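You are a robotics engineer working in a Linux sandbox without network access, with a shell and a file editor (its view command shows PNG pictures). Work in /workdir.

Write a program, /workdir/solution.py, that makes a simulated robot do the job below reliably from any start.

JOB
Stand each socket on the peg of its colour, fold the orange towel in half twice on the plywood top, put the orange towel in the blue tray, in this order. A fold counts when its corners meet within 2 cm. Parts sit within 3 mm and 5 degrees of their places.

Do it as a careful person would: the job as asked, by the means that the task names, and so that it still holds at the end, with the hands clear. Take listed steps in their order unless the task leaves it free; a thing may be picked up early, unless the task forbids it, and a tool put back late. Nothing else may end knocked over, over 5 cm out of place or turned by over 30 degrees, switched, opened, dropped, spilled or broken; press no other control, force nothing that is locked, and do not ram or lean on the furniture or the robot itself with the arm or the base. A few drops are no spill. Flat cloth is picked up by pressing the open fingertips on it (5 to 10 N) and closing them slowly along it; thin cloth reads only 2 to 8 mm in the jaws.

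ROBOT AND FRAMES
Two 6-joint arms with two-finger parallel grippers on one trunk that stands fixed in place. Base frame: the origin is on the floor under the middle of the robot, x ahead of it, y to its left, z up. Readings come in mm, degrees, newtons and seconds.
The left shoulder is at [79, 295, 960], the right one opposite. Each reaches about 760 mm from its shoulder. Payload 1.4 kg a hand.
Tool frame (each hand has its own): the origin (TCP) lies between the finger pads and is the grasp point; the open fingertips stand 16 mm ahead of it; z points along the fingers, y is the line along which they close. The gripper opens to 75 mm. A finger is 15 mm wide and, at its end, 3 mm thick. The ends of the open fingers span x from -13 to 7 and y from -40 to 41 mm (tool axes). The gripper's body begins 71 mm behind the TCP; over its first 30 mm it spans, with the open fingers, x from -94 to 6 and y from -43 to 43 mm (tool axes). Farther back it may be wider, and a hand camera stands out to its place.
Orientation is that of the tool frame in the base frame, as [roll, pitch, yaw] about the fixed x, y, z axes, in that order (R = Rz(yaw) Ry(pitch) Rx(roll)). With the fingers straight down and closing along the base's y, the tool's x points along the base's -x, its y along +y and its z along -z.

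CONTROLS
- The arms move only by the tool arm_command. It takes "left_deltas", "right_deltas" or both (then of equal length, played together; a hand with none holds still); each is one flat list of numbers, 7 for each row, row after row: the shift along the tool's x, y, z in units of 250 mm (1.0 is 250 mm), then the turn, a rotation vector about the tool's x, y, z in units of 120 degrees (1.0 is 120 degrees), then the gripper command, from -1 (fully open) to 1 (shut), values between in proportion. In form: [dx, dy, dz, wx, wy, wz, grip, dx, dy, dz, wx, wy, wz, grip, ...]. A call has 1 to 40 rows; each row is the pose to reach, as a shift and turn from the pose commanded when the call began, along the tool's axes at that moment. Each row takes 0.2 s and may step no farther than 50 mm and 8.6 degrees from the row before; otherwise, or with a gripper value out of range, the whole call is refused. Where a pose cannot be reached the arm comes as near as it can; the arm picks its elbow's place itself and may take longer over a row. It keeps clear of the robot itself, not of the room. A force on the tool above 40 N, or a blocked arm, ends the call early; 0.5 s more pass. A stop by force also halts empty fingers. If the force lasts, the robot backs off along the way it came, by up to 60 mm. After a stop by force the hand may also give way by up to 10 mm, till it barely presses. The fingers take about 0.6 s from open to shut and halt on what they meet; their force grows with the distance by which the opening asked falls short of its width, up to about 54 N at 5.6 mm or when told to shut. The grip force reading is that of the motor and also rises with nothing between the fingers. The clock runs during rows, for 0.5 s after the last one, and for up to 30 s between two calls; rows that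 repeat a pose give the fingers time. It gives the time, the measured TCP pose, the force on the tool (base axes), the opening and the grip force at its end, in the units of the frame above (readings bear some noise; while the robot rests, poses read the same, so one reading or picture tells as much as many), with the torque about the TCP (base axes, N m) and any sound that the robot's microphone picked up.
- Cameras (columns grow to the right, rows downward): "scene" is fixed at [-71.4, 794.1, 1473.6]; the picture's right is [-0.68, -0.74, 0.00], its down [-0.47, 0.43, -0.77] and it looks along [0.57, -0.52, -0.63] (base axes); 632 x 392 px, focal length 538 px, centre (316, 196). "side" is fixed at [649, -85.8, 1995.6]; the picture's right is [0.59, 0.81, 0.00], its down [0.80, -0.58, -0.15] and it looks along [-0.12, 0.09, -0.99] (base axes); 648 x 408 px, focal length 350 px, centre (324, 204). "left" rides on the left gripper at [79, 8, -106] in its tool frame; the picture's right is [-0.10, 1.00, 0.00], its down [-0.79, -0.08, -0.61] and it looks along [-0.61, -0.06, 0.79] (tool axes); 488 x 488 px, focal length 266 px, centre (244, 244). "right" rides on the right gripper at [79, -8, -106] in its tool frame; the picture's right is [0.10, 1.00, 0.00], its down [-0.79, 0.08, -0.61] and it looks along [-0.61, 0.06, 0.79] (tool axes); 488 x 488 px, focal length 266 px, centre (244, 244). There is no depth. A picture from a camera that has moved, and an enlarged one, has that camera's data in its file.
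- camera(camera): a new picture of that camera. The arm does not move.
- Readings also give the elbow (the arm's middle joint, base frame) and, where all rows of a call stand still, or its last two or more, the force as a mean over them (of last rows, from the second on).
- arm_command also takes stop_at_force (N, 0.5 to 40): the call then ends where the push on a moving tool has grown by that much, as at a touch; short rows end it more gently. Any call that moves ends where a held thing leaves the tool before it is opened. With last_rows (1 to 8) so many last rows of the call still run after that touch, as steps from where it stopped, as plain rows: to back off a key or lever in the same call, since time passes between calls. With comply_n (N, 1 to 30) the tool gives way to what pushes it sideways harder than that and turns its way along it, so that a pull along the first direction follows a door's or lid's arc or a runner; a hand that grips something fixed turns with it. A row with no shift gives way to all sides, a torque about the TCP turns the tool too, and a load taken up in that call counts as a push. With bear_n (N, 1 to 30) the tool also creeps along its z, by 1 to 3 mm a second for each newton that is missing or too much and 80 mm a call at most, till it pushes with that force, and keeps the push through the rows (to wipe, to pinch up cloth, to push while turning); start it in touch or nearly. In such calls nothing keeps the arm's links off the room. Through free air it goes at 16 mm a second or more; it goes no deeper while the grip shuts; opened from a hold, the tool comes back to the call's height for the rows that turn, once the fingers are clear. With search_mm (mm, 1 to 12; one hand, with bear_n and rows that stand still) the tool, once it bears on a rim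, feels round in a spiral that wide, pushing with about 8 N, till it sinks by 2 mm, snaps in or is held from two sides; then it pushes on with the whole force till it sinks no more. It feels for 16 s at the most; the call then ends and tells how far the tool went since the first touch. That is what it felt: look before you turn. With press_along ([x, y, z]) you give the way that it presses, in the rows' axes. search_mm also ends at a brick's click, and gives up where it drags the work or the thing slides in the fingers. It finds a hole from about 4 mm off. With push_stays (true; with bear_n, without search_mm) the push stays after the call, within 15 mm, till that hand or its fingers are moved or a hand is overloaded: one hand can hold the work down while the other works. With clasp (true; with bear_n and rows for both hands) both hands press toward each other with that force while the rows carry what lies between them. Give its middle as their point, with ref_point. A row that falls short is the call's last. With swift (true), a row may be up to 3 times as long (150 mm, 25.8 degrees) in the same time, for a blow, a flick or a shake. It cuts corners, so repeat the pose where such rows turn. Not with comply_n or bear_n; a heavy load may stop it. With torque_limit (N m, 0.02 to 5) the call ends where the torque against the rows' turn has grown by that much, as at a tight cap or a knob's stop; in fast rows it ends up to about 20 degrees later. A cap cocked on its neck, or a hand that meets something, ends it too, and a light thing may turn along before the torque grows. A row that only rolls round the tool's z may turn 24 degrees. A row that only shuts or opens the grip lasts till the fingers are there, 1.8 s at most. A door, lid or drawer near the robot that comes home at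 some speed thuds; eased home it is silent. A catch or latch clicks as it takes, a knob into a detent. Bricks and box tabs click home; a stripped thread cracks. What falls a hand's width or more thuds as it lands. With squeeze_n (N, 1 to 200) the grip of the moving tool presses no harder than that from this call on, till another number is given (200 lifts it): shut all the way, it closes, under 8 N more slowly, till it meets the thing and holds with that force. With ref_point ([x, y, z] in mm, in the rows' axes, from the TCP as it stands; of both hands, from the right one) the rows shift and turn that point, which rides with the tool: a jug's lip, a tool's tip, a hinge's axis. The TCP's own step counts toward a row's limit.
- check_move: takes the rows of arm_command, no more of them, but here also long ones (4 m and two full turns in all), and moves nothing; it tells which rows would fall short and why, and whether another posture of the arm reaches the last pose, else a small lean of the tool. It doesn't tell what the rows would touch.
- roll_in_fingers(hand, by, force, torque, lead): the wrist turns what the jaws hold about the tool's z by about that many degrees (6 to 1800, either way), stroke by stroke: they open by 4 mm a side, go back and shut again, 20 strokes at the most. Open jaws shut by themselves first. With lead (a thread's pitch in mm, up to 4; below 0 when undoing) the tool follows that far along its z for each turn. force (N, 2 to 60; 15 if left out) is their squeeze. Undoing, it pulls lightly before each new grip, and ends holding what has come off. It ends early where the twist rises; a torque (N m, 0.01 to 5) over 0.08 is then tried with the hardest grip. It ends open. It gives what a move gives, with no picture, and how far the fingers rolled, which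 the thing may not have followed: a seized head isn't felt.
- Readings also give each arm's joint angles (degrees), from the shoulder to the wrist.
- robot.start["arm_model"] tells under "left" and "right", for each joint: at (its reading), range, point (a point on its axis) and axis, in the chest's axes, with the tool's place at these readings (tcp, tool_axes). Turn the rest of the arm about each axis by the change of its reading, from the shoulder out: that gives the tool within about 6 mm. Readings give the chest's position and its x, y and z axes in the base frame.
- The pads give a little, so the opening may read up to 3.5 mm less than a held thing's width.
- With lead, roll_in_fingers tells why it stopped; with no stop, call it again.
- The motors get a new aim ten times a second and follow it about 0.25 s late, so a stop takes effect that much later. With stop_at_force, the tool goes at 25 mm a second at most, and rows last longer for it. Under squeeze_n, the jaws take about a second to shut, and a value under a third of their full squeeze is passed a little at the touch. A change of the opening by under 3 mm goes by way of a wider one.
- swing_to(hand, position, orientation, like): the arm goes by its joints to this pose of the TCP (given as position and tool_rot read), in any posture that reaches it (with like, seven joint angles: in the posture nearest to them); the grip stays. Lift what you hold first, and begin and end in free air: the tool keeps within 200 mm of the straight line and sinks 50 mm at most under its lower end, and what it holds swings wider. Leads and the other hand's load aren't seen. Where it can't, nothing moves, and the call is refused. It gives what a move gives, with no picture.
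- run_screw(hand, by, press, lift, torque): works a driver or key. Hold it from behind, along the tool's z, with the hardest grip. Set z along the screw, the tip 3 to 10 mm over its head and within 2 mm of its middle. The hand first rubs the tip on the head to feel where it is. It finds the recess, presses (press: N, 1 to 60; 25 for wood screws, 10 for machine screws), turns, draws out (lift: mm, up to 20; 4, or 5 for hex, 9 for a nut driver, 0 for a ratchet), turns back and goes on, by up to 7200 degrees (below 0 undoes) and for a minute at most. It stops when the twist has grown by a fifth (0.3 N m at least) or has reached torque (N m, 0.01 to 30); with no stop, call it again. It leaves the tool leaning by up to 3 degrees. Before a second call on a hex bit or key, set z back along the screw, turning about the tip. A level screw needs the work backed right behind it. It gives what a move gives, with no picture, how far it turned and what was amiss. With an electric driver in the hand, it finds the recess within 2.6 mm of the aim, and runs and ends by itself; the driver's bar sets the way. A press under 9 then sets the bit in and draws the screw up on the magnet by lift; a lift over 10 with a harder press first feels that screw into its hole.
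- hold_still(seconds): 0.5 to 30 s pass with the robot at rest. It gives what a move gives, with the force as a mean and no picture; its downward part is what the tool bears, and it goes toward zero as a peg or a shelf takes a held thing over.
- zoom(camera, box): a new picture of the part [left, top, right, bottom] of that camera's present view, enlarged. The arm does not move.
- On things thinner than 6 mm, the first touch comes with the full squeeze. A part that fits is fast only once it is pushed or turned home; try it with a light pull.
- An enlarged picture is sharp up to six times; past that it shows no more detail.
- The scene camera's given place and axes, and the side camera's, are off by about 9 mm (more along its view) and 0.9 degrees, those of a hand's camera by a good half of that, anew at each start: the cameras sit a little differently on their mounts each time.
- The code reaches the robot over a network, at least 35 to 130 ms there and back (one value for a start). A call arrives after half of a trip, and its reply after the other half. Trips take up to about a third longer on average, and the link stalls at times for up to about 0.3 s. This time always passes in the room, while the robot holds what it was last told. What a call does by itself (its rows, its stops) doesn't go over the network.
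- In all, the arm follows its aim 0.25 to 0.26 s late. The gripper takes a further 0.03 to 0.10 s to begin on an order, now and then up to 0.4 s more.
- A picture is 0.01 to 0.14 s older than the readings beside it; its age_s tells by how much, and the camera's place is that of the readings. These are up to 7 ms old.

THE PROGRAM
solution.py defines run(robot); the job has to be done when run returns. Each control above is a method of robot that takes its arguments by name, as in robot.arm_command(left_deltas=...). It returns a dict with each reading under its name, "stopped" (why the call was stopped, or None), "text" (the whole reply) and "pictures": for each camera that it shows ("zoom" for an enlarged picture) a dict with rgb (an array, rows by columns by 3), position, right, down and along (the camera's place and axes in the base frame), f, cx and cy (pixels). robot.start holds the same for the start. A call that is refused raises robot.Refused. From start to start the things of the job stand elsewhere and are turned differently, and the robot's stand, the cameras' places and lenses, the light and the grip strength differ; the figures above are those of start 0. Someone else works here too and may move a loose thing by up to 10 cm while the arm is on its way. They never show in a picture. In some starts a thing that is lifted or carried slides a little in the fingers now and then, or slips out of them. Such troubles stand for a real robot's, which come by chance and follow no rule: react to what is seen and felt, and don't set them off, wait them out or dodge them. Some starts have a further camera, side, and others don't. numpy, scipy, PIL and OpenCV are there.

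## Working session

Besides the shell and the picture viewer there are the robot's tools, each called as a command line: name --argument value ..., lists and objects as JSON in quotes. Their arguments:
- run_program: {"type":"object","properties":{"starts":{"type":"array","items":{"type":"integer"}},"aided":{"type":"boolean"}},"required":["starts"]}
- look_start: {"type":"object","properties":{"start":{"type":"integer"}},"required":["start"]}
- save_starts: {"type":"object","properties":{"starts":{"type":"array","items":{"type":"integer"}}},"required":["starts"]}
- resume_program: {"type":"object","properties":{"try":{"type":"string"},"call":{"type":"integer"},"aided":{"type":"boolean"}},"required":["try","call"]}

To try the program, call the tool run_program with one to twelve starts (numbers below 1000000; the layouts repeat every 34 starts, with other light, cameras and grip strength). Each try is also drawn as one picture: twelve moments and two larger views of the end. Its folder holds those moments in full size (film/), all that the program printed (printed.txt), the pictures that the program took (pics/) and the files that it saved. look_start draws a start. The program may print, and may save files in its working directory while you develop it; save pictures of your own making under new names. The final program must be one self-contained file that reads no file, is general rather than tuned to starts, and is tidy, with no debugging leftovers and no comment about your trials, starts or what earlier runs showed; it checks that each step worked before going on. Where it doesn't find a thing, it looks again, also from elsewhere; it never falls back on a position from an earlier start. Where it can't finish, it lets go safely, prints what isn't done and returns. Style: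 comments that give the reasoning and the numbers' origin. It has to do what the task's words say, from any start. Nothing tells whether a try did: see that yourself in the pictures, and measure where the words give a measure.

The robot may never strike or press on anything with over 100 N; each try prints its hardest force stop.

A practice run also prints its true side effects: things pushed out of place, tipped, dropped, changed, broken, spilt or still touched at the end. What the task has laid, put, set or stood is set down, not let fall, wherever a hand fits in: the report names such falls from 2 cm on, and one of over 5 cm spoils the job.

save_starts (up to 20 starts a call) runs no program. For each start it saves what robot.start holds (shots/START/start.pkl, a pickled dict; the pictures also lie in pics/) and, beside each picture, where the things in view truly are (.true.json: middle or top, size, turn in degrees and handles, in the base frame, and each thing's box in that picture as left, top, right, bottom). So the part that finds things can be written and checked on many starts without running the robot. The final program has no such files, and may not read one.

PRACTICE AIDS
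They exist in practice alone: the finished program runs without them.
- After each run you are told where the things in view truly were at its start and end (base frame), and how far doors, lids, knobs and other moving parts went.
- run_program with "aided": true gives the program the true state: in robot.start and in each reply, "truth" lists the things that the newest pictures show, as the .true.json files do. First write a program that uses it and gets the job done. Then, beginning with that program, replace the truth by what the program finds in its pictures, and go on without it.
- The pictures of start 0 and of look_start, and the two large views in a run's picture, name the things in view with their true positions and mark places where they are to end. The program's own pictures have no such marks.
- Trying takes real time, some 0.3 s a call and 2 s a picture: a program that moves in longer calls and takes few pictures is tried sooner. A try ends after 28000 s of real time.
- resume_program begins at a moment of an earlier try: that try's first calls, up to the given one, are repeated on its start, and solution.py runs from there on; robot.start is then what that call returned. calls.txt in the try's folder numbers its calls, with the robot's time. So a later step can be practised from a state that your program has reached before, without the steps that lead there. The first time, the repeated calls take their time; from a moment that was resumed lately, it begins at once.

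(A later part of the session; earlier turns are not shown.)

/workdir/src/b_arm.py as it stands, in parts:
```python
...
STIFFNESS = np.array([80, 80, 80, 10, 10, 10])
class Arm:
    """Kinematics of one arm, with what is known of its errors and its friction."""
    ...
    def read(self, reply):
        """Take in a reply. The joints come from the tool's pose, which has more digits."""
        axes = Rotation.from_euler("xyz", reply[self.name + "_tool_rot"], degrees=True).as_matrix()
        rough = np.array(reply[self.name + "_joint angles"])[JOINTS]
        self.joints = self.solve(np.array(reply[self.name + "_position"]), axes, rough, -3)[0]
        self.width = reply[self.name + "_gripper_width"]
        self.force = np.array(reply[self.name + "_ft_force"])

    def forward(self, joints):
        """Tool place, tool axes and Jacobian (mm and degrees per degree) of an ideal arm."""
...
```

```bash
cd /workdir && cat src/c_view.py src/d_towelview.py
```

```text
# ---------------------------------------------------------------- pictures

class View:
    """A picture together with the place and axes of its camera."""

    def __init__(self, picture, arm=None):
        self.rgb = cv2.GaussianBlur(picture["rgb"].astype(np.float32), (0, 0), 0.7)
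        self.hsv = cv2.cvtColor(self.rgb / 255, cv2.COLOR_RGB2HSV)
        self.f = picture["f"]
        self.centre = np.array([picture["cx"], picture["cy"]]) - 0.5   # of pixel middles
        self.size = np.array(self.rgb.shape[1::-1])
        self.place = np.array(picture["position"], float)
        self.axes = np.array([picture[k] for k in ("right", "down", "along")], float).T
        self.arm = arm
        if arm:
            self.joints, self.way = arm.joints.copy(), arm.way.copy()
            self.update()

    def update(self):
        """Place a hand camera by the arm's present calibration."""
        self.place, self.axes = self.arm.camera(self.joints, self.way)

    def project(self, points, pose=None):
        place, axes = pose or (self.place, self.axes)
        local = (np.asarray(points) - place) @ axes
        return local[..., :2] / np.maximum(local[..., 2:], 1) * self.f + self.centre

    def ray(self, pixels):
        flat = (np.asarray(pixels, float) - self.centre) / self.f
        return np.concatenate([flat, np.ones(flat.shape[:-1] + (1,))], -1) @ self.axes.T

    def cast(self, pixels, z):
        """Where the pixels' rays meet the level z."""
        ray = self.ray(pixels)
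        return self.place + ray * (z - self.place[2]) / np.minimum(ray[..., 2:], -1e-3)

    def shows(self, pixels, margin=2):
        return ((pixels > margin) & (pixels < self.size - 1 - margin)).all(-1)

    def sample(self, image, pixels, how=cv2.INTER_LINEAR):
        grid = pixels.reshape(len(pixels), -1, 2).astype(np.float32)
        found = cv2.remap(image, grid, None, how, borderMode=cv2.BORDER_REPLICATE)
        return found.reshape(pixels.shape[:-1] + image.shape[2:])

    def likeness(self, colour):
        """From 0 to 1 for each pixel: how well it matches a band's or label's colour."""
        hue, saturation, value = cv2.split(self.hsv)
        if colour == "white":
            return np.clip((.3 - saturation) / .08, 0, 1) * np.clip((value - .3) / .1, 0, 1)
        middle, spread, least = HUE[colour]
        return (np.clip(2.5 - 2 * np.abs(wrap(hue - middle)) / spread, 0, 1)
                * np.clip(.5 + (saturation - least) / .12, 0, 1) * np.clip((value - .1) / .06, 0, 1))

    def edges(self, points, along, outward, tint, reach):
        """Find a model's edges to a fraction of a pixel.

        Across each projected edge point, look within `reach` pixels for the steepest
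        outward fall of the colour `tint`. Gives pixels, their normals, and which count.
        """
        pixels = self.project(points)
        tangent = unit(self.project(points + .05 * along) - pixels)
        normal = tangent[:, ::-1] * [1, -1]
        normal *= np.sign(((self.project(points + .05 * outward) - pixels) * normal).sum(1))[:, None]
        steps = np.arange(-reach - .5, reach + .51, .25)
        line = pixels[:, None] + steps[:, None] * normal[:, None]
        profile = sum(self.sample(self.rgb, line + side * tangent[:, None], cv2.INTER_CUBIC)
                      for side in (-1, 0, 1)) / 3
        profile = (profile * np.broadcast_to(tint, points.shape)[:, None]).sum(2)
        fall, steps = profile[:, :-4] - profile[:, 4:], steps[2:-2]
        peak = np.argmax(fall * np.exp(-.3 * (steps / reach) ** 2), 1)
        height = fall[np.arange(len(peak)), peak]
        weight = np.clip(fall - .6 * height[:, None], 0, None) * (abs(steps - steps[peak, None]) < 2) + 1e-9
        offset = (weight * steps).sum(1) / weight.sum(1)
        good = (height > 4) & (peak > 0) & (peak < len(steps) - 1) & self.shows(pixels, reach)
        return pixels + offset[:, None] * normal, normal, good


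def robust_fit(residuals, start, prior, scale, rounds=4):
    """Gauss-Newton that gives outliers little say; `prior(x)` is in standard deviations."""
    x = np.array(start, float)
    for _ in range(rounds):
        weight = 1 / (1 + (residuals(x) / scale) ** 2) / scale

        def weighted(v):
            return np.r_[residuals(v) * weight, prior(v)]
        now = weighted(x)
        slope = np.array([(weighted(x + 1e-3 * e) - now) / 1e-3 for e in np.eye(len(x))]).T
        x -= np.linalg.lstsq(slope, now, rcond=None)[0]
    return x


# ---------------------------------------------------------------- the rail

class Rail:
    """The peg rail, given by its middle peg's x and y and its turn."""

    def __init__(self, pose):
        self.pose = np.array(pose, float)
        self.axes = turn(pose[2] * Z)
        self.pegs = at_height(pose, RAIL_TOP) + np.outer(PEG_Y, self.axes[:, 1])
        self.labels = self.pegs + self.axes[:, :2] @ LABEL_FROM_PEG


def label_spots(view):
    """Patches of a label's colour and about its size, with black around them."""
    spots = []
    value = view.hsv[..., 2]
    for index, colour in enumerate(COLOURS[:-1]):       # white is too like the numerals
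        count, patches, stats, middles = cv2.connectedComponentsWithStats(
            (view.likeness(colour) > .5).astype(np.uint8))
        for k in np.flatnonzero(stats[1:count, 4] >= 6) + 1:
            here, right, down = view.cast(middles[k] + [[0, 0], [1, 0], [0, 1]], RAIL_TOP)
            area = stats[k, 4] * length(np.cross(right - here, down - here))
            if 50 < area < 400:
                patch = (patches == k).astype(np.uint8)
                around = cv2.dilate(patch, np.ones((7, 7))) > cv2.dilate(patch, np.ones((3, 3)))
                if np.median(value[around]) < .85 * np.median(value[patch > 0]):
                    spots.append((index, here))
    return spots


def label_middle(view, guess, axes):
    """The pixel at the middle of the square label near `guess`, or None if it is hidden."""
    sides = [(sign * axes[:, k], axes[:, 1 - k]) for k in (0, 1) for sign in (1, -1)]
    outward, along = (np.repeat([side[k] for side in sides], 5, 0) for k in (0, 1))
    outline = LABEL_HALF * (outward + along * np.tile(np.linspace(-.6, .6, 5), 4)[:, None])
    per_mm = view.f / length(guess - view.place)
    fit = np.zeros(5)                   # shift in x and y; growth and shear by blur and camera error

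    def model(v):
        return guess + at_height(v, 0) + outline @ [[1 + v[2], v[4], 0], [v[4], 1 + v[3], 0], Z]
    for reach in (3, 1.5):
        tint = unit(view.sample(view.rgb, view.project([guess + at_height(fit, 0)]))[0])
        found, normal, good = view.edges(model(fit), along, outward, tint, max(2, reach * per_mm))

        def misfit(v):
            return ((view.project(model(v)) - found) * normal).sum(1) * good
        fit = robust_fit(misfit, fit, lambda v: v / [5, 5, .1, .1, .05], reach * per_mm / 3)
    agree = (good & (abs(misfit(fit)) < max(.6, .5 * per_mm))).reshape(4, 5).sum(1)
    if agree.min() >= 2 and agree.sum() >= 14 and abs(fit[2:4]).max() < .27:
        return view.project(guess + at_height(fit, 0))
    return None


def find_labels(view, near=None):
    """The rail's labels as {colour index: pixel}; empty if fewer than three are seen.

    Two patches fix a row; the row that most patches fit, at the true scale, is the
    rail. The leaflet prints the same row smaller, and with no wood in front of it.
    """
    spots = label_spots(view)
    if near:
        spots = [(k, p) for k, p in spots if length(p - near.labels[k]) < 20]
    best, best_score = None, 2
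    for i, first in spots:
        for j, second in spots:
            step = (first - second) / (PEG_Y[i] - PEG_Y[j] + 1e-9)
            if j <= i or not .78 < length(step) < 1.25:
                continue
            row = first + np.outer(PEG_Y - PEG_Y[i], step)
            matched = {k: p for k, p in spots if length(p - row[k]) < 5}
            score = len(matched) - 4 * abs(length(step) - 1)
            if score > best_score and (near or np.median(
                    view.sample(view.hsv, view.project(row + 32 * np.cross(Z, step)))[:, 1]) > .25):
                best, best_score = (row, matched, unit(step)), score
    if best is None:
        return {}
    row, matched, along = best
    axes = np.array([np.cross(along, Z), along, Z]).T
    found = {k: label_middle(view, matched.get(k, row[k]), axes) for k in range(len(COLOURS))}
    found = {k: pixel for k, pixel in found.items() if pixel is not None}
    return found if len(found) >= 3 else {}


def rail_from(view, labels):
    """The rail that puts its labels where this view shows them."""
    points = view.cast(list(labels.values()), RAIL_TOP)
    along, middle = np.polyfit(PEG_Y[list(labels)], points[:, :2], 1)
    yaw = bearing(along) - 90
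    return Rail([*(middle - turn(yaw * Z)[:2, :2] @ LABEL_FROM_PEG), yaw])


# ---------------------------------------------------------------- sockets in pictures

# A socket's flank mirrors the wood, so only its flat end and its band show well. Blue
# less 0.4 red is near zero on wood, towel and dark things, and high on bare steel.
STEEL = np.array([-.4, 0, 1], np.float32)


def spokes(view, foot, axis, angles):
    """Unit vectors round a socket's axis; angle 0 faces the camera."""
    sight = view.place - foot
    facing = unit(sight - (sight * axis).sum(-1, keepdims=True) * axis)
    a = np.radians(angles)[:, None]
    return np.cos(a) * facing[..., None, :] + np.sin(a) * np.cross(axis, facing)[..., None, :]


def flank(view, foot, axis, radius, heights):
    """Pixels on the near side of one or many sockets, at these heights over the foot."""
    around = radius * spokes(view, foot, axis, np.linspace(-50, 50, 7))
    return view.project(np.concatenate(
        [(foot + h * axis)[..., None, :] + around for h in heights], -2))


def ring_scores(view, middle, half, radii):
    """How much each place round `middle` looks like a steel disc's centre, per radius.

    The picture is laid out on the level of `middle` at 1 mm a cell, where the end of a
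    standing socket is a true circle. Gives the cells' places and scores up to 1.
    """
    pad = 19
    xs, ys = (middle[k] + np.arange(-half[k] - pad, half[k] + pad + 1.) for k in (0, 1))
    cells = np.stack(np.meshgrid(xs, ys, [middle[2]]), -1)[:, :, 0]
    pixels = view.project(cells)
    steel = view.sample(view.rgb @ STEEL, pixels)
    inner = np.s_[pad:-pad, pad:-pad]
    size, centre = steel[inner].shape[::-1], (np.array(steel.shape[::-1]) - 1) / 2
    angles = np.linspace(0, 2 * np.pi, 20, endpoint=False)
    scores = []
    for radius in radii:
        falls = [cv2.getRectSubPix(steel, size, tuple(centre + (radius - 1) * way))
                 - cv2.getRectSubPix(steel, size, tuple(centre + (radius + 1.3) * way))
                 for way in np.c_[np.cos(angles), np.sin(angles)]]
        scores.append(np.clip(np.array(falls) / 16, -1, 1).mean(0))
    return cells[inner], np.array(scores) * view.shows(pixels[inner])


def fit_socket(view, index, foot, axis, slack):
    """Fit a socket's end and band to the picture's edges.

    `slack` is how far off the guess may be: mm in x, y and z, degrees about x, y and z.
    Gives the foot, the axis and the share of the edges that agree.
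    """
    radius, pivot = RADIUS[index], foot + 28 * axis
    per_mm = view.f / length(pivot - view.place)
    whole = spokes(view, foot, axis, np.arange(0, 360, 10))
    near = spokes(view, foot, axis, np.arange(-70, 71, 10))
    band, steel = (np.median(view.sample(view.rgb, flank(view, foot, axis, radius, h)), 0)
                   for h in ((21, 26), (12, 34)))
    parts = [(near, BAND[0], -axis, unit(band - steel)), (near, BAND[1], axis, unit(band - steel))]
    for height, out in ((HEIGHT, axis), (0, -axis)):
        if unit(view.place - foot - height * axis) @ out > .12:
            parts.append((whole, height, whole, STEEL))
    points = np.vstack([foot + h * axis + radius * ring for ring, h, _, _ in parts]) - pivot
    along = np.vstack([np.cross(axis, part[0]) for part in parts])
    outward, tint = (np.vstack([np.broadcast_to(part[k], part[0].shape) for part in parts])
                     for k in (2, 3))

    def model(v):
        return pivot + v[:3] + points @ turn(v[3:]).T
    fit = np.zeros(6)
    for reach in (2, 1.2, .8):
        found, normal, good = view.edges(model(fit), along, outward, tint, max(1.75, reach * per_mm))

        def misfit(v):
            return ((view.project(model(v)) - found) * normal).sum(1) * good
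        fit = robust_fit(misfit, fit, lambda v: v / slack, max(.5, reach * per_mm / 3))
    agree = np.mean(good & (abs(misfit(fit)) < max(.7, .35 * per_mm)))
    axis = turn(fit[3:]) @ axis
    return pivot + fit[:3] - 28 * axis, axis, agree


def standing_sockets(view, middle, half):
    """Sockets that stand on the table within `half` of `middle`: {colour index: (foot, score)}."""
    radii = np.array([10.5, 11.5, 13, 14.6, 16])
    cells, scores = ring_scores(view, at_height(middle, TABLE + HEIGHT), half, radii)
    score = scores.max(0).astype(np.float32)
    peaks = (score > .6) & (score == cv2.dilate(score, np.ones((19, 19))))
    likeness = [view.likeness(colour) for colour in COLOURS]
    found = {}
    for row, column in zip(*np.nonzero(peaks)):
        foot, radius = at_height(cells[row, column], TABLE), radii[scores[:, row, column].argmax()]
        band, steel = (flank(view, foot, Z, radius, h) for h in ((22, 25), (10,)))
        match = np.array([view.sample(like, band).mean() - .7 * view.sample(like, steel).mean()
                          for like in likeness]) * (abs(RADIUS - radius) < 2.3)
        index = int(match.argmax())
        merit = score[row, column] * match[index]
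        if match[index] > .4 and view.shows(band).all() and merit > found.get(index, (0, 0))[1]:
            found[index] = foot, merit
    return found


# ---------------------------------------------------------------- towel, tray and fingers in pictures

def cloth_mask(view):
    """Under every light the towel's hue stays below 22 degrees and the wood's above 28."""
    hue, saturation, value = cv2.split(view.hsv)
    return (abs(hue - 15) < 10) & (saturation > .25) & (saturation * value > .13)


def largest_patch(mask):
    mask = cv2.morphologyEx(mask.astype(np.uint8), cv2.MORPH_OPEN, np.ones((3, 3)))
    outlines = cv2.findContours(mask, cv2.RETR_EXTERNAL, cv2.CHAIN_APPROX_NONE)[0]
    return max(outlines, key=cv2.contourArea)[:, 0].astype(float) if outlines else None


def quadrangle(points):
    """The four points that span the largest area, counter-clockwise."""
    hull = cv2.convexHull(points[:, :2].astype(np.float32))[:, 0].astype(float)
    box = cv2.boxPoints(cv2.minAreaRect(hull.astype(np.float32))).astype(float)
    corners = sorted(box, key=lambda p: bearing(p - box.mean(0)))
    for k in list(range(4)) * 3:
        chord = corners[(k + 1) % 4] - corners[k - 1]
        corners[k] = hull[np.argmax(hull @ [chord[1], -chord[0]])]
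    return np.array([at_height(corner, points[0, 2]) for corner in corners])


CLOTH = np.array([.45, -.8, .35], np.float32)           # high on the towel, near zero on wood


def corner_pixels(view):
    """Sharp corners of the flat towel that lie clear on wood in this view."""
    outline = largest_patch(cloth_mask(view))
    if outline is None:
        return []
    corners, found = quadrangle(view.cast(outline, TABLE + 1)), []
    for k, corner in enumerate(corners):
        ways = unit(corners[[(k + 1) % 4, k - 1]] - corner)
        if abs(ways[0] @ ways[1]) > .25 or not view.shows(view.project(corner), 5):
            continue
        lines = []
        for way, inward in (ways, ways[::-1]):
            points = corner + np.outer(np.linspace(6, 70, 24), way)
            pixels, _, good = view.edges(points, way, -inward, CLOTH, 5)
            if good.sum() >= 16:
                dx, dy, x, y = cv2.fitLine(pixels[good].astype(np.float32), cv2.DIST_L1, 0, .01, .01).ravel()
                line = np.array([dy, -dx, dx * y - dy * x])
                if (abs(pixels @ line[:2] + line[2]) < .8).sum() >= 16:
                    lines.append(line)
        if len(lines) == 2:
            crossing = np.cross(*lines)
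            found.append(crossing[:2] / crossing[2])
    return found


FINGERTIPS = np.array([[5.5, -39.3, 15.5], [5.5, 39.3, 15.5]])


def fingertip_pixels(view):
    """The two open fingertips as seen against the towel, or None."""
    place, axes = view.arm.true_pose(view.joints, view.way)
    warmth, per_mm, found = view.rgb[..., 0] - view.rgb[..., 2], view.f / 145, []
    grid = np.stack(np.meshgrid(np.arange(-13, 13, .15), np.arange(-13, 16, .15)), -1)
    for guess in view.project(place + FINGERTIPS @ axes.T):
        pixels = guess + grid * per_mm
        patch = view.sample(warmth, pixels, cv2.INTER_CUBIC)
        behind = np.percentile(patch, 70)
        outline = largest_patch(patch < behind / 2)
        if behind < 35 or outline is None:
            return None
        top = outline[:, 1].min()
        tip = outline[outline[:, 1] < top + 8, 0]
        if top < 3 or outline[:, 1].max() < len(grid) - 2 or np.ptp(tip) > 45:
            return None
        found.append(pixels[int(top), int(round(tip.mean()))])
    return np.array(found)
```

```bash
cd /workdir && cat src/e_rig.py src/f_survey.py; cat dev/mk.sh dev/dbg.py dev/lib.py dev/ed.py dev/tile.py dev/e4.py
```

```text
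# ---------------------------------------------------------------- moving and looking

def between(first, second, share):
    """The pose this share of the way from one pose to another."""
    return (first[0] + share * (second[0] - first[0]),
            turn(share * turn_vector(second[1] @ first[1].T)) @ first[1])


def steps_between(first, second, mm, degrees):
    return int(max(length(second[0] - first[0]) / mm,
                   length(turn_vector(second[1] @ first[1].T)) / degrees)) + 1


def grip_for(opening):
    return float(np.clip(1 - 2 * opening / 75, -1, 1))


class Rig:
    """The robot, commanded in true poses."""

    def __init__(self, robot):
        self.robot = robot
        self.left, self.right = self.arms = [Arm(robot.start, name) for name in ("left", "right")]
        self.fixed = [name for name in ("scene", "side") if name in robot.start["pictures"]]

    def send(self, aims, **options):
        """Play lists of joint aims, {arm: aims}, of equal length. Gives why it stopped, or None."""
        poses = {arm: [arm.forward(arm.aim)[:2]] for arm in aims}
        for row in zip(*aims.values()):
            ends = {arm: (poses[arm][-1], arm.forward(aim)[:2]) for arm, aim in zip(aims, row)}
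            count = max(steps_between(*pair, 48, 8.2) for pair in ends.values())    # a row's limits
            for arm, pair in ends.items():
                poses[arm] += [between(*pair, (k + 1) / count) for k in range(count)]
        for first in range(0, len(poses[arm]) - 1, 40):
            deltas = {}
            for arm, chain in poses.items():
                (origin, frame), *rows = chain[first:first + 41]
                deltas[arm.name + "_deltas"] = [
                    float(value) for place, axes in rows for value in
                    (*frame.T @ (place - origin) / 250, *turn_vector(frame.T @ axes) / 120, arm.grip)]
            reply = self.robot.arm_command(**deltas, **options)
            for arm in self.arms:
                arm.read(reply)
            if reply["stopped"]:
                break
        for arm in aims:
            arm.aim = arm.joints + arm.friction * arm.way if reply["stopped"] else aims[arm][-1]
        return reply["stopped"]

    def follow(self, paths, step=35, free=True):
        """Move through lists of true poses, {arm: poses}, at `step` mm a row.

        Each joint's aim leads by its friction. After a move through `free` air, what is
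        left over corrects that figure, and the next move starts from where the arm is.
        """
        tracks = {arm: [arm.joints - PLAY * arm.way] for arm in paths}
        last = {arm: arm.pose() for arm in paths}
        for row in zip(*paths.values()):
            count = max(steps_between(last[arm], pose, step, min(6.5, step / 2.5))
                        for arm, pose in zip(paths, row))
            for arm, pose in zip(paths, row):
                for k in range(count):
                    tracks[arm].append(arm.joints_for(*between(last[arm], pose, (k + 1) / count),
                                                      tracks[arm][-1])[0])
                last[arm] = pose
        return self.play(tracks, free)

    def play(self, tracks, free):
        aims, before = {arm: [] for arm in tracks}, {arm: arm.way for arm in tracks}
        for arm, track in tracks.items():
            for earlier, joints in zip(track, track[1:]):
                arm.way = np.clip(arm.way + (joints - earlier) / .05, -1, 1)
                aims[arm].append(joints + (arm.friction + PLAY) * arm.way)
        stopped = self.send(aims)
        if free and not stopped:
            for arm, track in tracks.items():
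                short = np.clip(track[-1] + PLAY * arm.way - arm.joints, -.6, .6)
                arm.friction = np.clip(arm.friction + .08 * short * (arm.way - before[arm]),
                                       .4 * FRICTION, 1.7 * FRICTION)
                arm.aim = arm.joints + arm.friction * arm.way
        return stopped

    def move(self, arm, place, axes, step=35, free=True):
        return self.follow({arm: [(place, axes)]}, step, free)

    def settle(self, poses, within=1.0, onward=-Z):
        """Bring tools, {arm: pose}, to within about a mm, ready to go on along `onward`.

        Friction is only predictable in a joint that has just moved. So every joint steps
        back a little and runs up to its angle from the side that it will go on from.
        """
        for attempt in range(4):
            tracks = {}
            for arm, (place, axes) in poses.items():
                if attempt and length(arm.pose()[0] - place) < within:
                    continue
                goal = arm.joints_for(place, axes, arm.joints)[0]
                ahead = arm.joints_for(place + 10 * onward, axes, goal)[0] - goal
                back = goal - np.where(ahead < -.02, -1, 1) * [.2, .4, .4, .5, .4, .4]
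                tracks[arm] = [arm.joints - PLAY * arm.way, back, back, (back + goal) / 2, goal]
            if not tracks or self.play(tracks, True):
                return

    def open_to(self, openings, rows=3, **options):
        """Set the fingers, {arm: mm}, and leave the arms' aims as they are."""
        for arm, opening in openings.items():
            arm.grip = grip_for(opening)
        return self.send({arm: [arm.aim] * rows for arm in openings}, **options)

    def look(self, arm, at=None, zoom=1):
        """A hand camera's picture, enlarged round the point `at` if one is given."""
        if at is None:
            return View(self.robot.camera(camera=arm.name)["pictures"][arm.name], arm)
        whole = View(self.robot.start["pictures"][arm.name], arm)
        half = whole.size / 2 / zoom
        middle = np.clip(whole.project(at), half, whole.size - half)
        box = [int(round(edge)) for edge in (*middle - half, *middle + half)]
        return View(self.robot.zoom(camera=arm.name, box=box)["pictures"]["zoom"], arm)

    def rest_pose(self, arm):
        """High over the table's front, on the arm's own side, clear of everything."""
        return at_height(arm.base + 220 * X + 30 * arm.side * Y, TABLE + 235), hand_axes(0, 15)

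    def rest(self, *arms):
        self.follow({arm: [self.rest_pose(arm)] for arm in arms})

    def view_pose(self, arm, target, distance, lean, swing=0, roll=0, above=24):
        """A pose that shows `target` so many degrees above the picture's middle, clear of
        the fingers. A hand that leans more reaches farther, so it leans as it must."""
        lens, lens_axes = arm.mount()
        sight = lens_axes @ turn(above * X) @ Z
        for nearer in (1, .85, .7):
            for more in (0, 5, 10, -5, 15, -10, 20, 25, 30, 40):
                axes = hand_axes(bearing(target - arm.base) + swing, lean + more, roll)
                place = target - axes @ (lens + nearer * distance * sight)
                if place[0] > 200 and place[2] > TABLE + 85 and arm.reaches(place, axes):
                    return place, axes
        return self.rest_pose(arm)

    def look_at(self, arm, target, distance, lean, swing=0, roll=0, above=24, zoom=1):
        self.move(arm, *self.view_pose(arm, target, distance, lean, swing, roll, above))
        return self.look(arm, target if zoom > 1 else None, zoom)


# ---------------------------------------------------------------- calibration

# How large the errors tend to be: joint offsets (degrees), camera shift (mm) and turn.
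ERROR_SPREAD = np.array([.6, .6, .6, 1.5, 1.5, 3.5, 7, 4, 7, .35, .35, .35])


def calibrate(arm, tips, sightings, rail=None):
    """Fit the arm's errors so that all its views agree on what lies on the table.

    `tips` is a view with its fingertip pixels, which tie the camera to the fingers.
    `sightings` are (view, {name: pixel}); a name is ("label", k) on the rail, or
    (kind, k, z) for a point of unknown place at the height z. Gives the rail, those
    points, and the typical misfit in standard deviations.
    """
    casts = {}
    for view, seen in sightings:
        for name in seen:
            if name[0] != "label":
                casts.setdefault(name, []).append(view.cast(seen[name], name[2])[:2])
    x = np.r_[arm.errors, rail.pose if rail else np.zeros(3),
              np.ravel([np.median(points, 0) for points in casts.values()])]

    def unpack(v):
        arm.errors = v[:12]
        places = {name: at_height(xy, name[2]) for name, xy in zip(casts, v[15:].reshape(-1, 2))}
        return {**places, **{("label", k): p for k, p in enumerate(Rail(v[12:15]).labels)}}

    def misfit(view, seen, places, nudge=0):
        pose = arm.camera(view.joints + nudge, view.way)
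        return (view.project([places[name] for name in seen], pose) - list(seen.values())).ravel()

    # Besides 0.5 px on each point, each view has about 0.12 degrees of chance in each joint.
    weights, places = [], unpack(x)
    for view, seen in sightings:
        chance = np.array([misfit(view, seen, places, .12 * e) - misfit(view, seen, places) for e in np.eye(6)])
        values, vectors = np.linalg.eigh(chance.T @ chance + .25 * np.eye(2 * len(seen)))
        weights.append(vectors / np.sqrt(values) @ vectors.T)

    def residuals(v):
        places = unpack(v)
        return np.concatenate([w @ misfit(*s, places) for w, s in zip(weights, sightings)] + [
            (tips[0].project(FINGERTIPS, arm.mount()) - tips[1]).ravel() * 400 / tips[0].f,
            v[:12] / ERROR_SPREAD])
    x = least_squares(residuals, x, loss="soft_l1", f_scale=3, max_nfev=15).x
    result = least_squares(residuals, x, loss="cauchy", f_scale=2.5, max_nfev=10)
    places = unpack(result.x)
    for view, _ in sightings:
        view.update()
    return Rail(result.x[12:15]), places, np.percentile(abs(result.fun), 85)


# ---------------------------------------------------------------- first look round

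def patch_on_table(view, mask):
    """The outline of a mask's largest patch within the arms' reach, and its area."""
    grid = np.stack(np.meshgrid(*map(np.arange, view.size)), -1)
    places = view.cast(grid, TABLE)
    outline = largest_patch(mask & (abs(places[..., 0] - 520) < 360) & (abs(places[..., 1]) < 850))
    if outline is None:
        return None, 0
    outline = view.cast(outline, TABLE + 1)
    return outline, cv2.contourArea(outline[:, :2].astype(np.float32))


def middle_of(points):
    return at_height(cv2.minAreaRect(points[:, :2].astype(np.float32))[0], TABLE)


def look_round(rig):
    """Views of the table: first the fixed cameras', then the hands' as they sweep it."""
    for name in rig.fixed:
        yield View(rig.robot.camera(camera=name)["pictures"][name])
    for arm in (rig.right, rig.left):
        for heading in (40, 0, -30):
            yield rig.look_at(arm, at_height(arm.base + turn(-arm.side * heading * Z) @ X * 520, TABLE), 420, 20)
        rig.rest(arm)


def find_roughly(rig, mask_of, area, name):
    """The middle of the patch that has about this area, to a few cm."""
    best = None, 0
    for view in look_round(rig):
        best = max(best, patch_on_table(view, mask_of(view)), key=lambda patch: patch[1])
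        if best[1] > .7 * area:
            break
    if best[1] < .2 * area:
        raise Trouble(f"the {name} is nowhere to be seen")
    return middle_of(best[0])


def see_fingertips(rig, arm, towel):
    rig.open_to({arm: 75})
    for distance, swing in ((340, 0), (300, 20), (300, -20)):
        rig.move(arm, *rig.view_pose(arm, towel, distance, 10, swing, above=7))
        place, axes = arm.pose()
        view = rig.look(arm, place + axes @ FINGERTIPS.mean(0), 2)
        pixels = fingertip_pixels(view)
        if pixels is not None:
            return view, pixels
    raise Trouble(f"the {arm.name} fingertips cannot be made out")


def name_corners(view, known):
    """The towel's corners in a view, named after the nearest of those seen so far."""
    seen = {}
    for pixel in corner_pixels(view):
        place = view.cast(pixel, TABLE + 1.5)
        if not known or length(np.array(known) - place).min() > 120:
            known.append(place)
        seen["corner", int(length(np.array(known) - place).argmin()), TABLE + 1.5] = pixel
    return seen


def towel_views(rig, arm, towel):
    """Views of the towel from postures that differ in every joint."""
    return [rig.look_at(arm, towel, distance, lean, swing * arm.side, roll * arm.side, 20)
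            for distance, lean, swing, roll in
            ((440, 10, 0, 0), (420, 25, 30, 0), (400, 5, 0, 50), (400, 20, -25, 0), (400, 5, 0, -50))]


def calibrate_on_towel(rig, arm, towel):
    tips, known = see_fingertips(rig, arm, towel), []
    views = towel_views(rig, arm, towel)
    sightings = [(view, name_corners(view, known)) for view in views]
    return calibrate(arm, tips, [s for s in sightings if s[1]])


#!/bin/bash
# usage: mk.sh experiment.py
cd /workdir; cat src/[a-y]_*.py dev/dbg.py dev/$1 > solution.py; python3 -m py_compile solution.py; date
import pickle
LOG=[]
class Spy:
    def __init__(s,robot): s.r=robot; s.start=robot.start; s.Refused=robot.Refused; s.last=robot.start; s.n=0; s.tr={}; s.note(robot.start)
    def note(s,r):
        for t in r.get('truth') or []: s.tr[t['name']]=t
    def __getattr__(s,k):
        def f(**kw):
            r=getattr(s.r,k)(**kw); s.n+=1; s.note(r)
            if 't' in r: s.last=r
            if r.get('stopped'): print('  [call %d stopped: %s]'%(s.n,r['stopped']))
            return r
        return f
_vi=View.__init__
def _init(self,picture,arm=None):
    _vi(self,picture,arm)
    if not any(picture is p for p in SPY.start['pictures'].values()):
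        LOG.append(dict(n=SPY.n,picture=picture,place=self.place,axes=self.axes,arm=arm and arm.name,joints=arm and arm.joints.copy(),way=arm and arm.way.copy(),errors=arm and arm.errors.copy(),width=arm and arm.width,pose=arm and arm.pose(),truth=dict(SPY.tr)))
View.__init__=_init
np.set_printoptions(precision=1,suppress=True,linewidth=200)
def spy(robot):
    global SPY
    SPY=Spy(robot); return SPY
def dump(): pickle.dump((SPY.start,LOG),open('log.pkl','wb'))
def snap(at,half=120,cam='scene'):
    v=View(SPY.start['pictures'][cam]); u=v.project(np.array(at,float)); h=half*v.f/length(v.place-at)
    hh=np.array([h*1.6,h]); u=np.clip(u,hh,v.size-hh)
    View(SPY.zoom(camera=cam,box=[int(x) for x in (*(u-hh),*(u+hh))])['pictures']['zoom'])
def own():
    SPY.hold_still(seconds=0.5); t=SPY.tr['orange towel']; return np.array(t['own_corners'])
def tw(tag):
    c=own(); t=SPY.tr['orange towel']; print(SPY.n,tag,c.astype(int).tolist(),t.get('lies_open'),t.get('top_z'),{k:v for k,v in t.items() if k not in('name','centre','corners','own_corners','lies_open','top_z','box')}); return c
import glob,pickle,json,os
exec(''.join(open(f).read() for f in sorted(glob.glob('/workdir/src/[a-y]_*.py'))))
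np.set_printoptions(precision=2,suppress=True,linewidth=200)
def truth(n):
    th={}
    for f in glob.glob(f'/workdir/shots/{n%34}/pics/*.true.json'):
        for t in json.load(open(f))['things']: th[t['name']]=t
    return th
def tile(ims,cols,fn='/workdir/view/a.png',sc=1):
    ims=[cv2.resize(i,None,fx=sc,fy=sc,interpolation=cv2.INTER_AREA if sc<1 else cv2.INTER_CUBIC) for i in ims]
    H=max(i.shape[0] for i in ims); W=max(i.shape[1] for i in ims)
    ims=[np.pad(i,((0,H-i.shape[0]),(0,W-i.shape[1]),(0,0))) for i in ims]
    while len(ims)%cols: ims.append(ims[0]*0)
    cv2.imwrite(fn,np.vstack([np.hstack(ims[i:i+cols]) for i in range(0,len(ims),cols)]))
def bgr(v): return np.ascontiguousarray(v.rgb[:,:,::-1].astype(np.uint8))
def dot(im,u,c=(0,255,0),r=1):
    for p in np.reshape(u,(-1,2)):
        if np.abs(p).max()<5000: cv2.circle(im,(int(round(p[0])),int(round(p[1]))),r,c,-1)
def oldviews(d):
    out=[]
    for t,r,c in pickle.load(open(d+'/log.pkl','rb')):
        if t.startswith('move'): last=r; cmd=c
        elif t in('cam','zoom'):
            for k,p in r['pictures'].items():
                if k!='zoom': h=k
                v=View(p); v.reading=last; v.cmd=cmd; v.hand=h; v.zoom=k=='zoom'; out.append(v)
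    return out
def sub(f,*pairs):
    f=f if '/' in f else '/workdir/src/'+f
    s=open(f).read()
    for a,b in zip(pairs[::2],pairs[1::2]):
        assert s.count(a)==1,(s.count(a),a)
        s=s.replace(a,b)
    open(f,'w').write(s)
import sys,cv2,numpy as np,os
out=sys.argv[1]; cols=int(sys.argv[2]); sc=float(sys.argv[3]); fs=sys.argv[4:]
ims=[cv2.imread(f) for f in fs]
ims=[cv2.resize(i,None,fx=sc,fy=sc,interpolation=cv2.INTER_AREA if sc<1 else cv2.INTER_CUBIC) for i in ims]
H=max(i.shape[0] for i in ims); W=max(i.shape[1] for i in ims)
o=[]
for f,i in zip(fs,ims):
    c=np.zeros((H,W,3),np.uint8); c[:i.shape[0],:i.shape[1]]=i
    cv2.putText(c,os.path.basename(f)[:-4],(3,14),0,0.5,(0,255,255),1); o.append(c)
while len(o)%cols: o.append(o[0]*0)
cv2.imwrite(out,np.vstack([np.hstack(o[i:i+cols]) for i in range(0,len(o),cols)]))
def run(robot):
    rig=Rig(spy(robot))
    try:
        rig.rest(*rig.arms)
        towel=find_roughly(rig,cloth_mask,117000,'towel'); print(towel)
        for arm in rig.arms:
            _,pl,m=calibrate_on_towel(rig,arm,towel); print(arm.errors.round(2).tolist(),m,[p for k,p in pl.items() if k[0]=='corner'],arm.friction.round(2).tolist()); rig.rest(arm)
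        C=tw('start'); arm=rig.right
        R=hand_axes(7,25); u=unit(C[0]-C[1]); v=unit(C[2]-C[1])
        tip=at_height(C[1]+30*u+15*v,TABLE); p=tip-R@[5,0,16]
        arm.grip=grip_for(40); rig.move(arm,p+30*Z,R); print('err',arm.pose()[0]-p)
        n=SPY.n; rig.settle({arm:(p+12*Z,R)}); print('settled',SPY.n-n,arm.pose()[0]-p); rig.look(arm)
        q0=arm.joints_for(p+12*Z,R,arm.joints)[0]; a0=arm.aim.copy()
        for dz in range(3,52,3):
            rig.send({arm:[a0+arm.joints_for(p+(12-dz)*Z,R,arm.joints)[0]-q0]*3})
            print(12-dz,arm.pose()[0]-p,arm.force,SPY.last['right_torque'],(arm.aim-arm.joints).round(2).tolist())
            if abs(arm.force[2])>9: break
        rig.look(arm,tip,2.5); snap(tip,60)
        for w in (30,20,10,0):
            rig.open_to({arm:w}); print(w,arm.width,arm.pose()[0]-p,arm.force); rig.look(arm,tip,2.5)
        tw('pinched'); snap(tip,60)
        rig.move(arm,p+40*Z,R,10); print(arm.width,arm.pose()[0]-p,arm.force); rig.look(arm); snap(tip,60); tw('lifted')
        rig.move(arm,p+100*Z+100*v,R,10); print(arm.width,arm.force); rig.look(arm); snap(tip+100*v,150); tw('lifted')
    finally: dump()
```

View /workdir/start0/pics/000_scene.png

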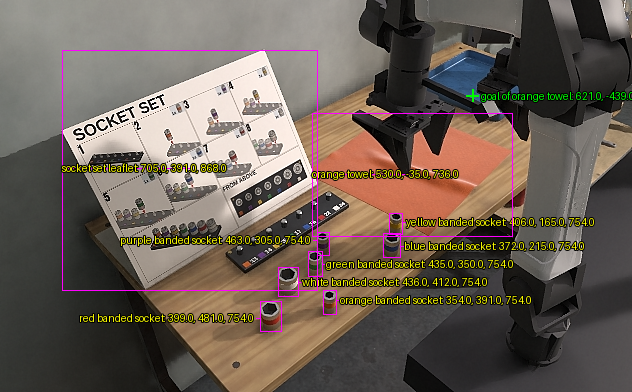

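View /workdir/start0/pics/000_side.png

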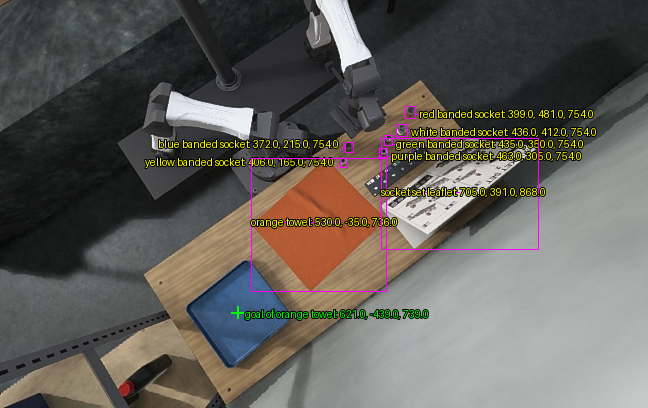

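```bash
cd /workdir && ls shots/0 shots/0/pics && cat shots/0/pics/*side*.true.json | head -c 5000; ls runs/006_start1 runs/006_start1/pics | head -60; nproc
```

```text
shots/0:
pics
start.pkl

shots/0/pics:
000_left.json
000_left.png
000_left.true.json
000_right.json
000_right.png
000_right.true.json
000_scene.json
000_scene.png
000_scene.true.json
000_side.json
000_side.png
000_side.true.json
{"time_s": 0.0, "things": [{"name": "orange banded socket", "centre": [354.0, 391.0, 754.0], "size": [22.0, 21.0, 38.0], "yaw": 40.0, "tilt": 0, "foot_top_z": [735.0, 773.0]}, {"name": "purple banded socket", "centre": [463.0, 305.0, 754.0], "size": [22.0, 21.0, 38.0], "yaw": -70.0, "tilt": 0, "foot_top_z": [735.0, 773.0], "box": [379, 148, 387, 157]}, {"name": "yellow banded socket", "centre": [406.0, 165.0, 754.0], "size": [23.0, 22.0, 38.0], "yaw": 175.0, "tilt": 0, "foot_top_z": [735.0, 773.0], "box": [340, 158, 347, 167]}, {"name": "green banded socket", "centre": [435.0, 350.0, 754.0], "size": [24.0, 23.0, 38.0], "yaw": -17.0, "tilt": 0, "foot_top_z": [735.0, 773.0], "box": [384, 135, 392, 145]}, {"name": "blue banded socket", "centre": [372.0, 215.0, 754.0], "size": [27.0, 26.0, 38.0], "yaw": 150.0, "tilt": 0, "foot_top_z": [735.0, 773.0], "box": [345, 142, 353, 152]}, {"name": "red banded socket", "centre": [399.0, 481.0, 754.0], "size": [31.0, 29.0, 38.0], "yaw": -172.0, "tilt": 0, "foot_top_z": [735.0, 773.0], "box": [405, 106, 415, 118]}, {"name": "white banded socket", "centre": [436.0, 412.0, 754.0], "size": [33.0, 32.0, 38.0], "yaw": -25.0, "tilt": 0, "foot_top_z": [735.0, 773.0], "box": [396, 124, 407, 136]}, {"name": "orange towel", "centre": [530.0, -35.0, 736.0], "corners": [[710.0, -200.0, 736.0], [664.0, 167.0, 736.0], [350.0, 129.0, 736.0], [395.0, -238.0, 736.0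]], "top_z": 749.0, "own_corners": [[350.0, 129.0, 736.0], [395.0, -238.0, 736.0], [710.0, -200.0, 736.0], [664.0, 167.0, 736.0]], "lies_open": 0.99, "box": [251, 158, 386, 291]}, {"name": "plywood top", "top": [580.0, -20.0, 735.0], "size": [1240.0, 520.0], "yaw": -90.0}, {"name": "blue tray", "top": [621.0, -439.0, 739.0], "size": [256.0, 246.0], "yaw": -87.0}, {"name": "socket set leaflet", "centre": [705.0, 391.0, 868.0], "size": [420.0, 193.0, 265.0], "yaw": -89.0, "tilt": 0, "foot_top_z": [735.0, 1000.0], "box": [381, 138, 538, 249]}]}runs/006_start1:
calls.txt
film
film.png
log.pkl
pics
printed.txt
solution.py

runs/006_start1/pics:
000_left.json
000_left.png
000_right.json
000_right.png
000_scene.json
000_scene.png
000_side.json
000_side.png
002_scene.json
002_scene.png
005_zoom.json
005_zoom.png
008_left.json
008_left.png
010_left.json
010_left.png
013_left.json
013_left.png
015_left.json
015_left.png
017_left.json
017_left.png
022_zoom.json
022_zoom.png
025_right.json
025_right.png
027_right.json
027_right.png
029_right.json
029_right.png
032_right.json
032_right.png
034_right.json
034_right.png
040_right.json
040_right.png
053_zoom.json
053_zoom.png
054_zoom.json
054_zoom.png
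057_zoom.json
057_zoom.png
060_zoom.json
060_zoom.png
062_zoom.json
062_zoom.png
065_zoom.json
065_zoom.png
067_zoom.json
067_zoom.png
2
```

```bash
cd /workdir && cat runs/006_start1/printed.txt | cut -c1-220; python3 -c "
import pickle
s=pickle.load(open('shots/0/start.pkl','rb')); print(s['arm_model']['left']); print(s.keys())"; tail -30 runs/006_start1/calls.txt | cut -c1-200
```

```text
[584.7  -3.  735. ]
[0.0, -0.14, -0.26, -2.66, -0.02, -1.28, -4.09, -4.77, 1.01, -0.07, -0.16, 0.05] 0.4381837553318037 [array([ 458.5, -191.3,  736.5]), array([ 772.4, -148.1,  736.5]), array([719.2, 220.6, 736.5])] [0.22, 0.81, 0.52, 0.56
[-0.0, -0.09, -0.04, 0.19, 3.06, -0.8, 1.24, -0.53, 4.16, 0.06, -0.33, 0.24] 0.5873543482681254 [array([ 768.3, -163.3,  736.5]), array([719.1, 209. , 736.5]), array([405.1, 165.4, 736.5])] [0.2, 0.85, 0.53, 0.72, 0.42, 
31 start [[400, 179, 736], [445, -188, 736], [760, -150, 736], [714, 217, 736]] 0.99 749.0 {}
err [ 1.7  0.4 29.9]
settled 1 [-0.3 -0.5 11.8]
9 [-1.7 -0.8  8.2] [ 0.5 -0.8  0.9] [0.05, 0.03, 0.02] [0.3, 0.89, 0.16, -0.54, 0.56, 0.62]
6 [-1.9 -0.9  5.7] [0.4 0.1 0.7] [0.02, 0.07, 0.05] [0.3, 1.0, 0.11, -0.6, 0.56, 0.62]
3 [-1.8 -0.7  2.4] [-0.6 -0.6  2.2] [-0.06, 0.02, 0.0] [0.29, 0.88, 0.28, -0.74, 0.58, 0.6]
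0 [-0.7 -0.4  2.2] [-0.2  0.2  3.3] [-0.05, 0.07, 0.02] [0.3, 1.28, 0.29, -0.85, 0.57, 0.56]
-3 [0.9 0.3 1.8] [-1.5  0.2  4.5] [-0.09, 0.05, 0.03] [0.25, 1.61, 0.38, -0.88, 0.46, 0.55]
-6 [1.9 0.5 1.3] [-2.4 -0.9  5.6] [-0.13, 0.07, -0.01] [0.16, 1.96, 0.43, -1.04, 0.16, 0.5]
-9 [3.1 0.9 1.4] [-2.6 -0.7  6.4] [-0.08, 0.08, 0.0] [0.14, 2.4, 0.5, -1.25, 0.08, 0.51]
-12 [5.2 1.5 0.9] [-2.4 -1.4  8.4] [-0.13, 0.02, 0.0] [0.1, 2.69, 0.57, -1.14, -0.1, 0.44]
-15 [7.3 1.8 0.9] [-3.1 -1.   8.6] [-0.13, 0.06, -0.01] [0.15, 3.08, 0.6, -1.05, -0.14, 0.45]
-18 [10.1  2.4  0.6] [-4.  -1.8 12.7] [-0.2, 0.05, 0.0] [0.14, 3.34, 0.74, -0.88, -0.33, 0.42]
30 30.3 [11.   2.   0.6] [-3.2 -0.7 10.6]
20 20.2 [13.1  2.9  0.8] [-3.5 -1.1 10.9]
10 9.2 [15.4  3.1  0.8] [-1.8 -1.3  8.9]
0 2.6 [15.5  3.5  0.8] [-3.  -1.2 10. ]
55 pinched [[390, 154, 736], [466, -167, 736], [767, -152, 736], [701, 218, 736]] 0.96 751.0 {}
2.6 [-1.6 -1.  37.6] [-0.6  0.1 -2. ]
60 lifted [[387, 158, 736], [456, -161, 750], [750, -167, 736], [701, 205, 736]] 0.95 784.0 {}
2.6 [-4.9 -0.6 -0.8]
64 lifted [[384, 116, 738], [557, -145, 816], [756, -165, 736], [690, 206, 736]] 0.8 850.0 {}
{'at': [13.73, 9.78, 0.0, 92.95, 76.57, 89.35, 13.64], 'range': [[-148.0, 173.0], [-88.0, 118.0], [0.0, 0.0], [2.0, 175.0], [-88.0, 88.0], [2.0, 178.0], [-118.0, 118.0]], 'point': [[60.0, 300.0, -40.9], [79.4, 295.2, 0.0], [79.4, 295.2, 0.0], [123.0, 284.6, 260.2], [368.0, 224.7, 264.7], [407.2, 215.2, 191.2], [369.2, 224.0, 155.4]], 'axis': [[0.0, 0.0, -1.0], [0.2373, 0.9714, 0.0], [0.0, 0.0, 0.0], [0.2373, 0.9714, 0.0], [0.2373, 0.9714, 0.0], [0.9714, -0.2373, 0.0123], [-0.0092, 0.0139, 0.9999]], 'slides': [False, False, False, False, False, False, False], 'tcp': [326.4, 222.3, 24.0], 'tool_axes': [[-1.0, 0.0016, -0.0092], [0.0018, 0.9999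, -0.0139], [0.0092, -0.0139, -0.9999]]}
dict_keys(['stopped', 'text', 't', 'left_position', 'left_tool_rot', 'left_ft_force', 'left_torque', 'left_gripper_width', 'left_grip_force', 'left_joint angles', 'left_elbow', 'right_position', 'right_tool_rot', 'right_ft_force', 'right_torque', 'right_gripper_width', 'right_grip_force', 'right_joint angles', 'right_elbow', 'chest position', 'chest axes', 'pictures', 'arm_model'])
35 45.3 s arm_command
36 46.5 s arm_command
37 47.6 s arm_command
38 48.8 s arm_command
39 50.0 s arm_command
40 51.2 s arm_command
41 52.4 s arm_command
42 53.6 s arm_command
43 54.8 s arm_command
44 55.9 s arm_command
45 56.0 s zoom
46 56.1 s zoom
47 57.5 s arm_command
48 57.5 s zoom
49 63.5 s arm_command
50 63.6 s zoom
51 65.2 s arm_command
52 65.4 s zoom
53 71.4 s arm_command
54 71.5 s zoom
55 72.6 s hold_still
56 72.6 s zoom
57 74.2 s arm_command
58 74.3 s camera
59 74.4 s zoom
60 75.4 s hold_still
61 78.4 s arm_command
62 78.6 s camera
63 78.7 s zoom
64 80.0 s hold_still
```

```bash
cd /workdir && cat > dev/k5.py <<'E'
exec(open('/workdir/dev/lib.py').read())
import re
start,LOG=pickle.load(open('runs/006_start1/log.pkl','rb'))
arm=Arm(start,'right')
q=[l['joints'] for l in LOG if l['n']==45][0]
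J=arm.forward(q)[2]
rows=[]
for l in open('runs/006_start1/printed.txt'):
    v=[float(x) for x in re.findall(r'-?\d+\.?\d*',l)]
    if len(v)==16 and not 'start' in l and '[[' not in l:
        W=np.r_[np.array(v[4:7])*np.degrees(1)/1000,v[7:10]]
        tau=-J.T@W; print(v[0],tau,np.array(v[10:]),np.array(v[10:])*np.radians(1)*STIFFNESS)
E
python3 dev/k5.py; sed -n 1,12p runs/006_start1/calls.txt
```

```text
9.0 [ 0.38  0.4   0.28  0.1  -0.09  0.03] [ 0.3   0.89  0.16 -0.54  0.56  0.62] [ 0.42  1.24  0.22 -0.09  0.1   0.11]
6.0 [-0.03  0.31  0.28  0.09  0.05  0.02] [ 0.3   1.    0.11 -0.6   0.56  0.62] [ 0.42  1.4   0.15 -0.1   0.1   0.11]
3.0 [ 0.15  0.7   0.18 -0.07 -0.1   0.04] [ 0.29  0.88  0.28 -0.74  0.58  0.6 ] [ 0.4   1.23  0.39 -0.13  0.1   0.1 ]
0.0 [-0.13  1.25  0.68  0.12  0.03  0.02] [ 0.3   1.28  0.29 -0.85  0.57  0.56] [ 0.42  1.79  0.4  -0.15  0.1   0.1 ]
-3.0 [-0.34  1.49  0.48 -0.07  0.08  0.03] [ 0.25  1.61  0.38 -0.88  0.46  0.55] [ 0.35  2.25  0.53 -0.15  0.08  0.1 ]
-6.0 [-0.    1.65  0.2  -0.31 -0.09  0.05] [ 0.16  1.96  0.43 -1.04  0.16  0.5 ] [ 0.22  2.74  0.6  -0.18  0.03  0.09]
-9.0 [-0.12  1.96  0.36 -0.28  0.01  0.03] [ 0.14  2.4   0.5  -1.25  0.08  0.51] [ 0.2   3.35  0.7  -0.22  0.01  0.09]
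-12.0 [ 0.19  2.81  0.86 -0.11 -0.18  0.08] [ 0.1   2.69  0.57 -1.14 -0.1   0.44] [ 0.14  3.76  0.8  -0.2  -0.02  0.08]
-15.0 [-0.07  2.75  0.67 -0.25 -0.06  0.05] [ 0.15  3.08  0.6  -1.05 -0.14  0.45] [ 0.21  4.3   0.84 -0.18 -0.02  0.08]
-18.0 [ 0.1   4.18  1.19 -0.24 -0.19  0.11] [ 0.14  3.34  0.74 -0.88 -0.33  0.42] [ 0.2   4.66  1.03 -0.15 -0.06  0.07]
1 2.6 s arm_command
2 2.7 s camera
3 3.9 s arm_command
4 6.5 s arm_command
5 6.6 s zoom
6 8.0 s arm_command
7 8.0 s camera
8 9.6 s arm_command
9 9.7 s camera
10 13.0 s arm_command
11 13.1 s camera
12 14.8 s arm_command
```

```bash
cd /workdir && python3 dev/tile.py view/a.png 5 0.7 runs/006_start1/pics/0{08,10,13,15,17}_left.png runs/006_start1/pics/0{25,27,29,32,34}_right.png
```

```text
(no output)
```

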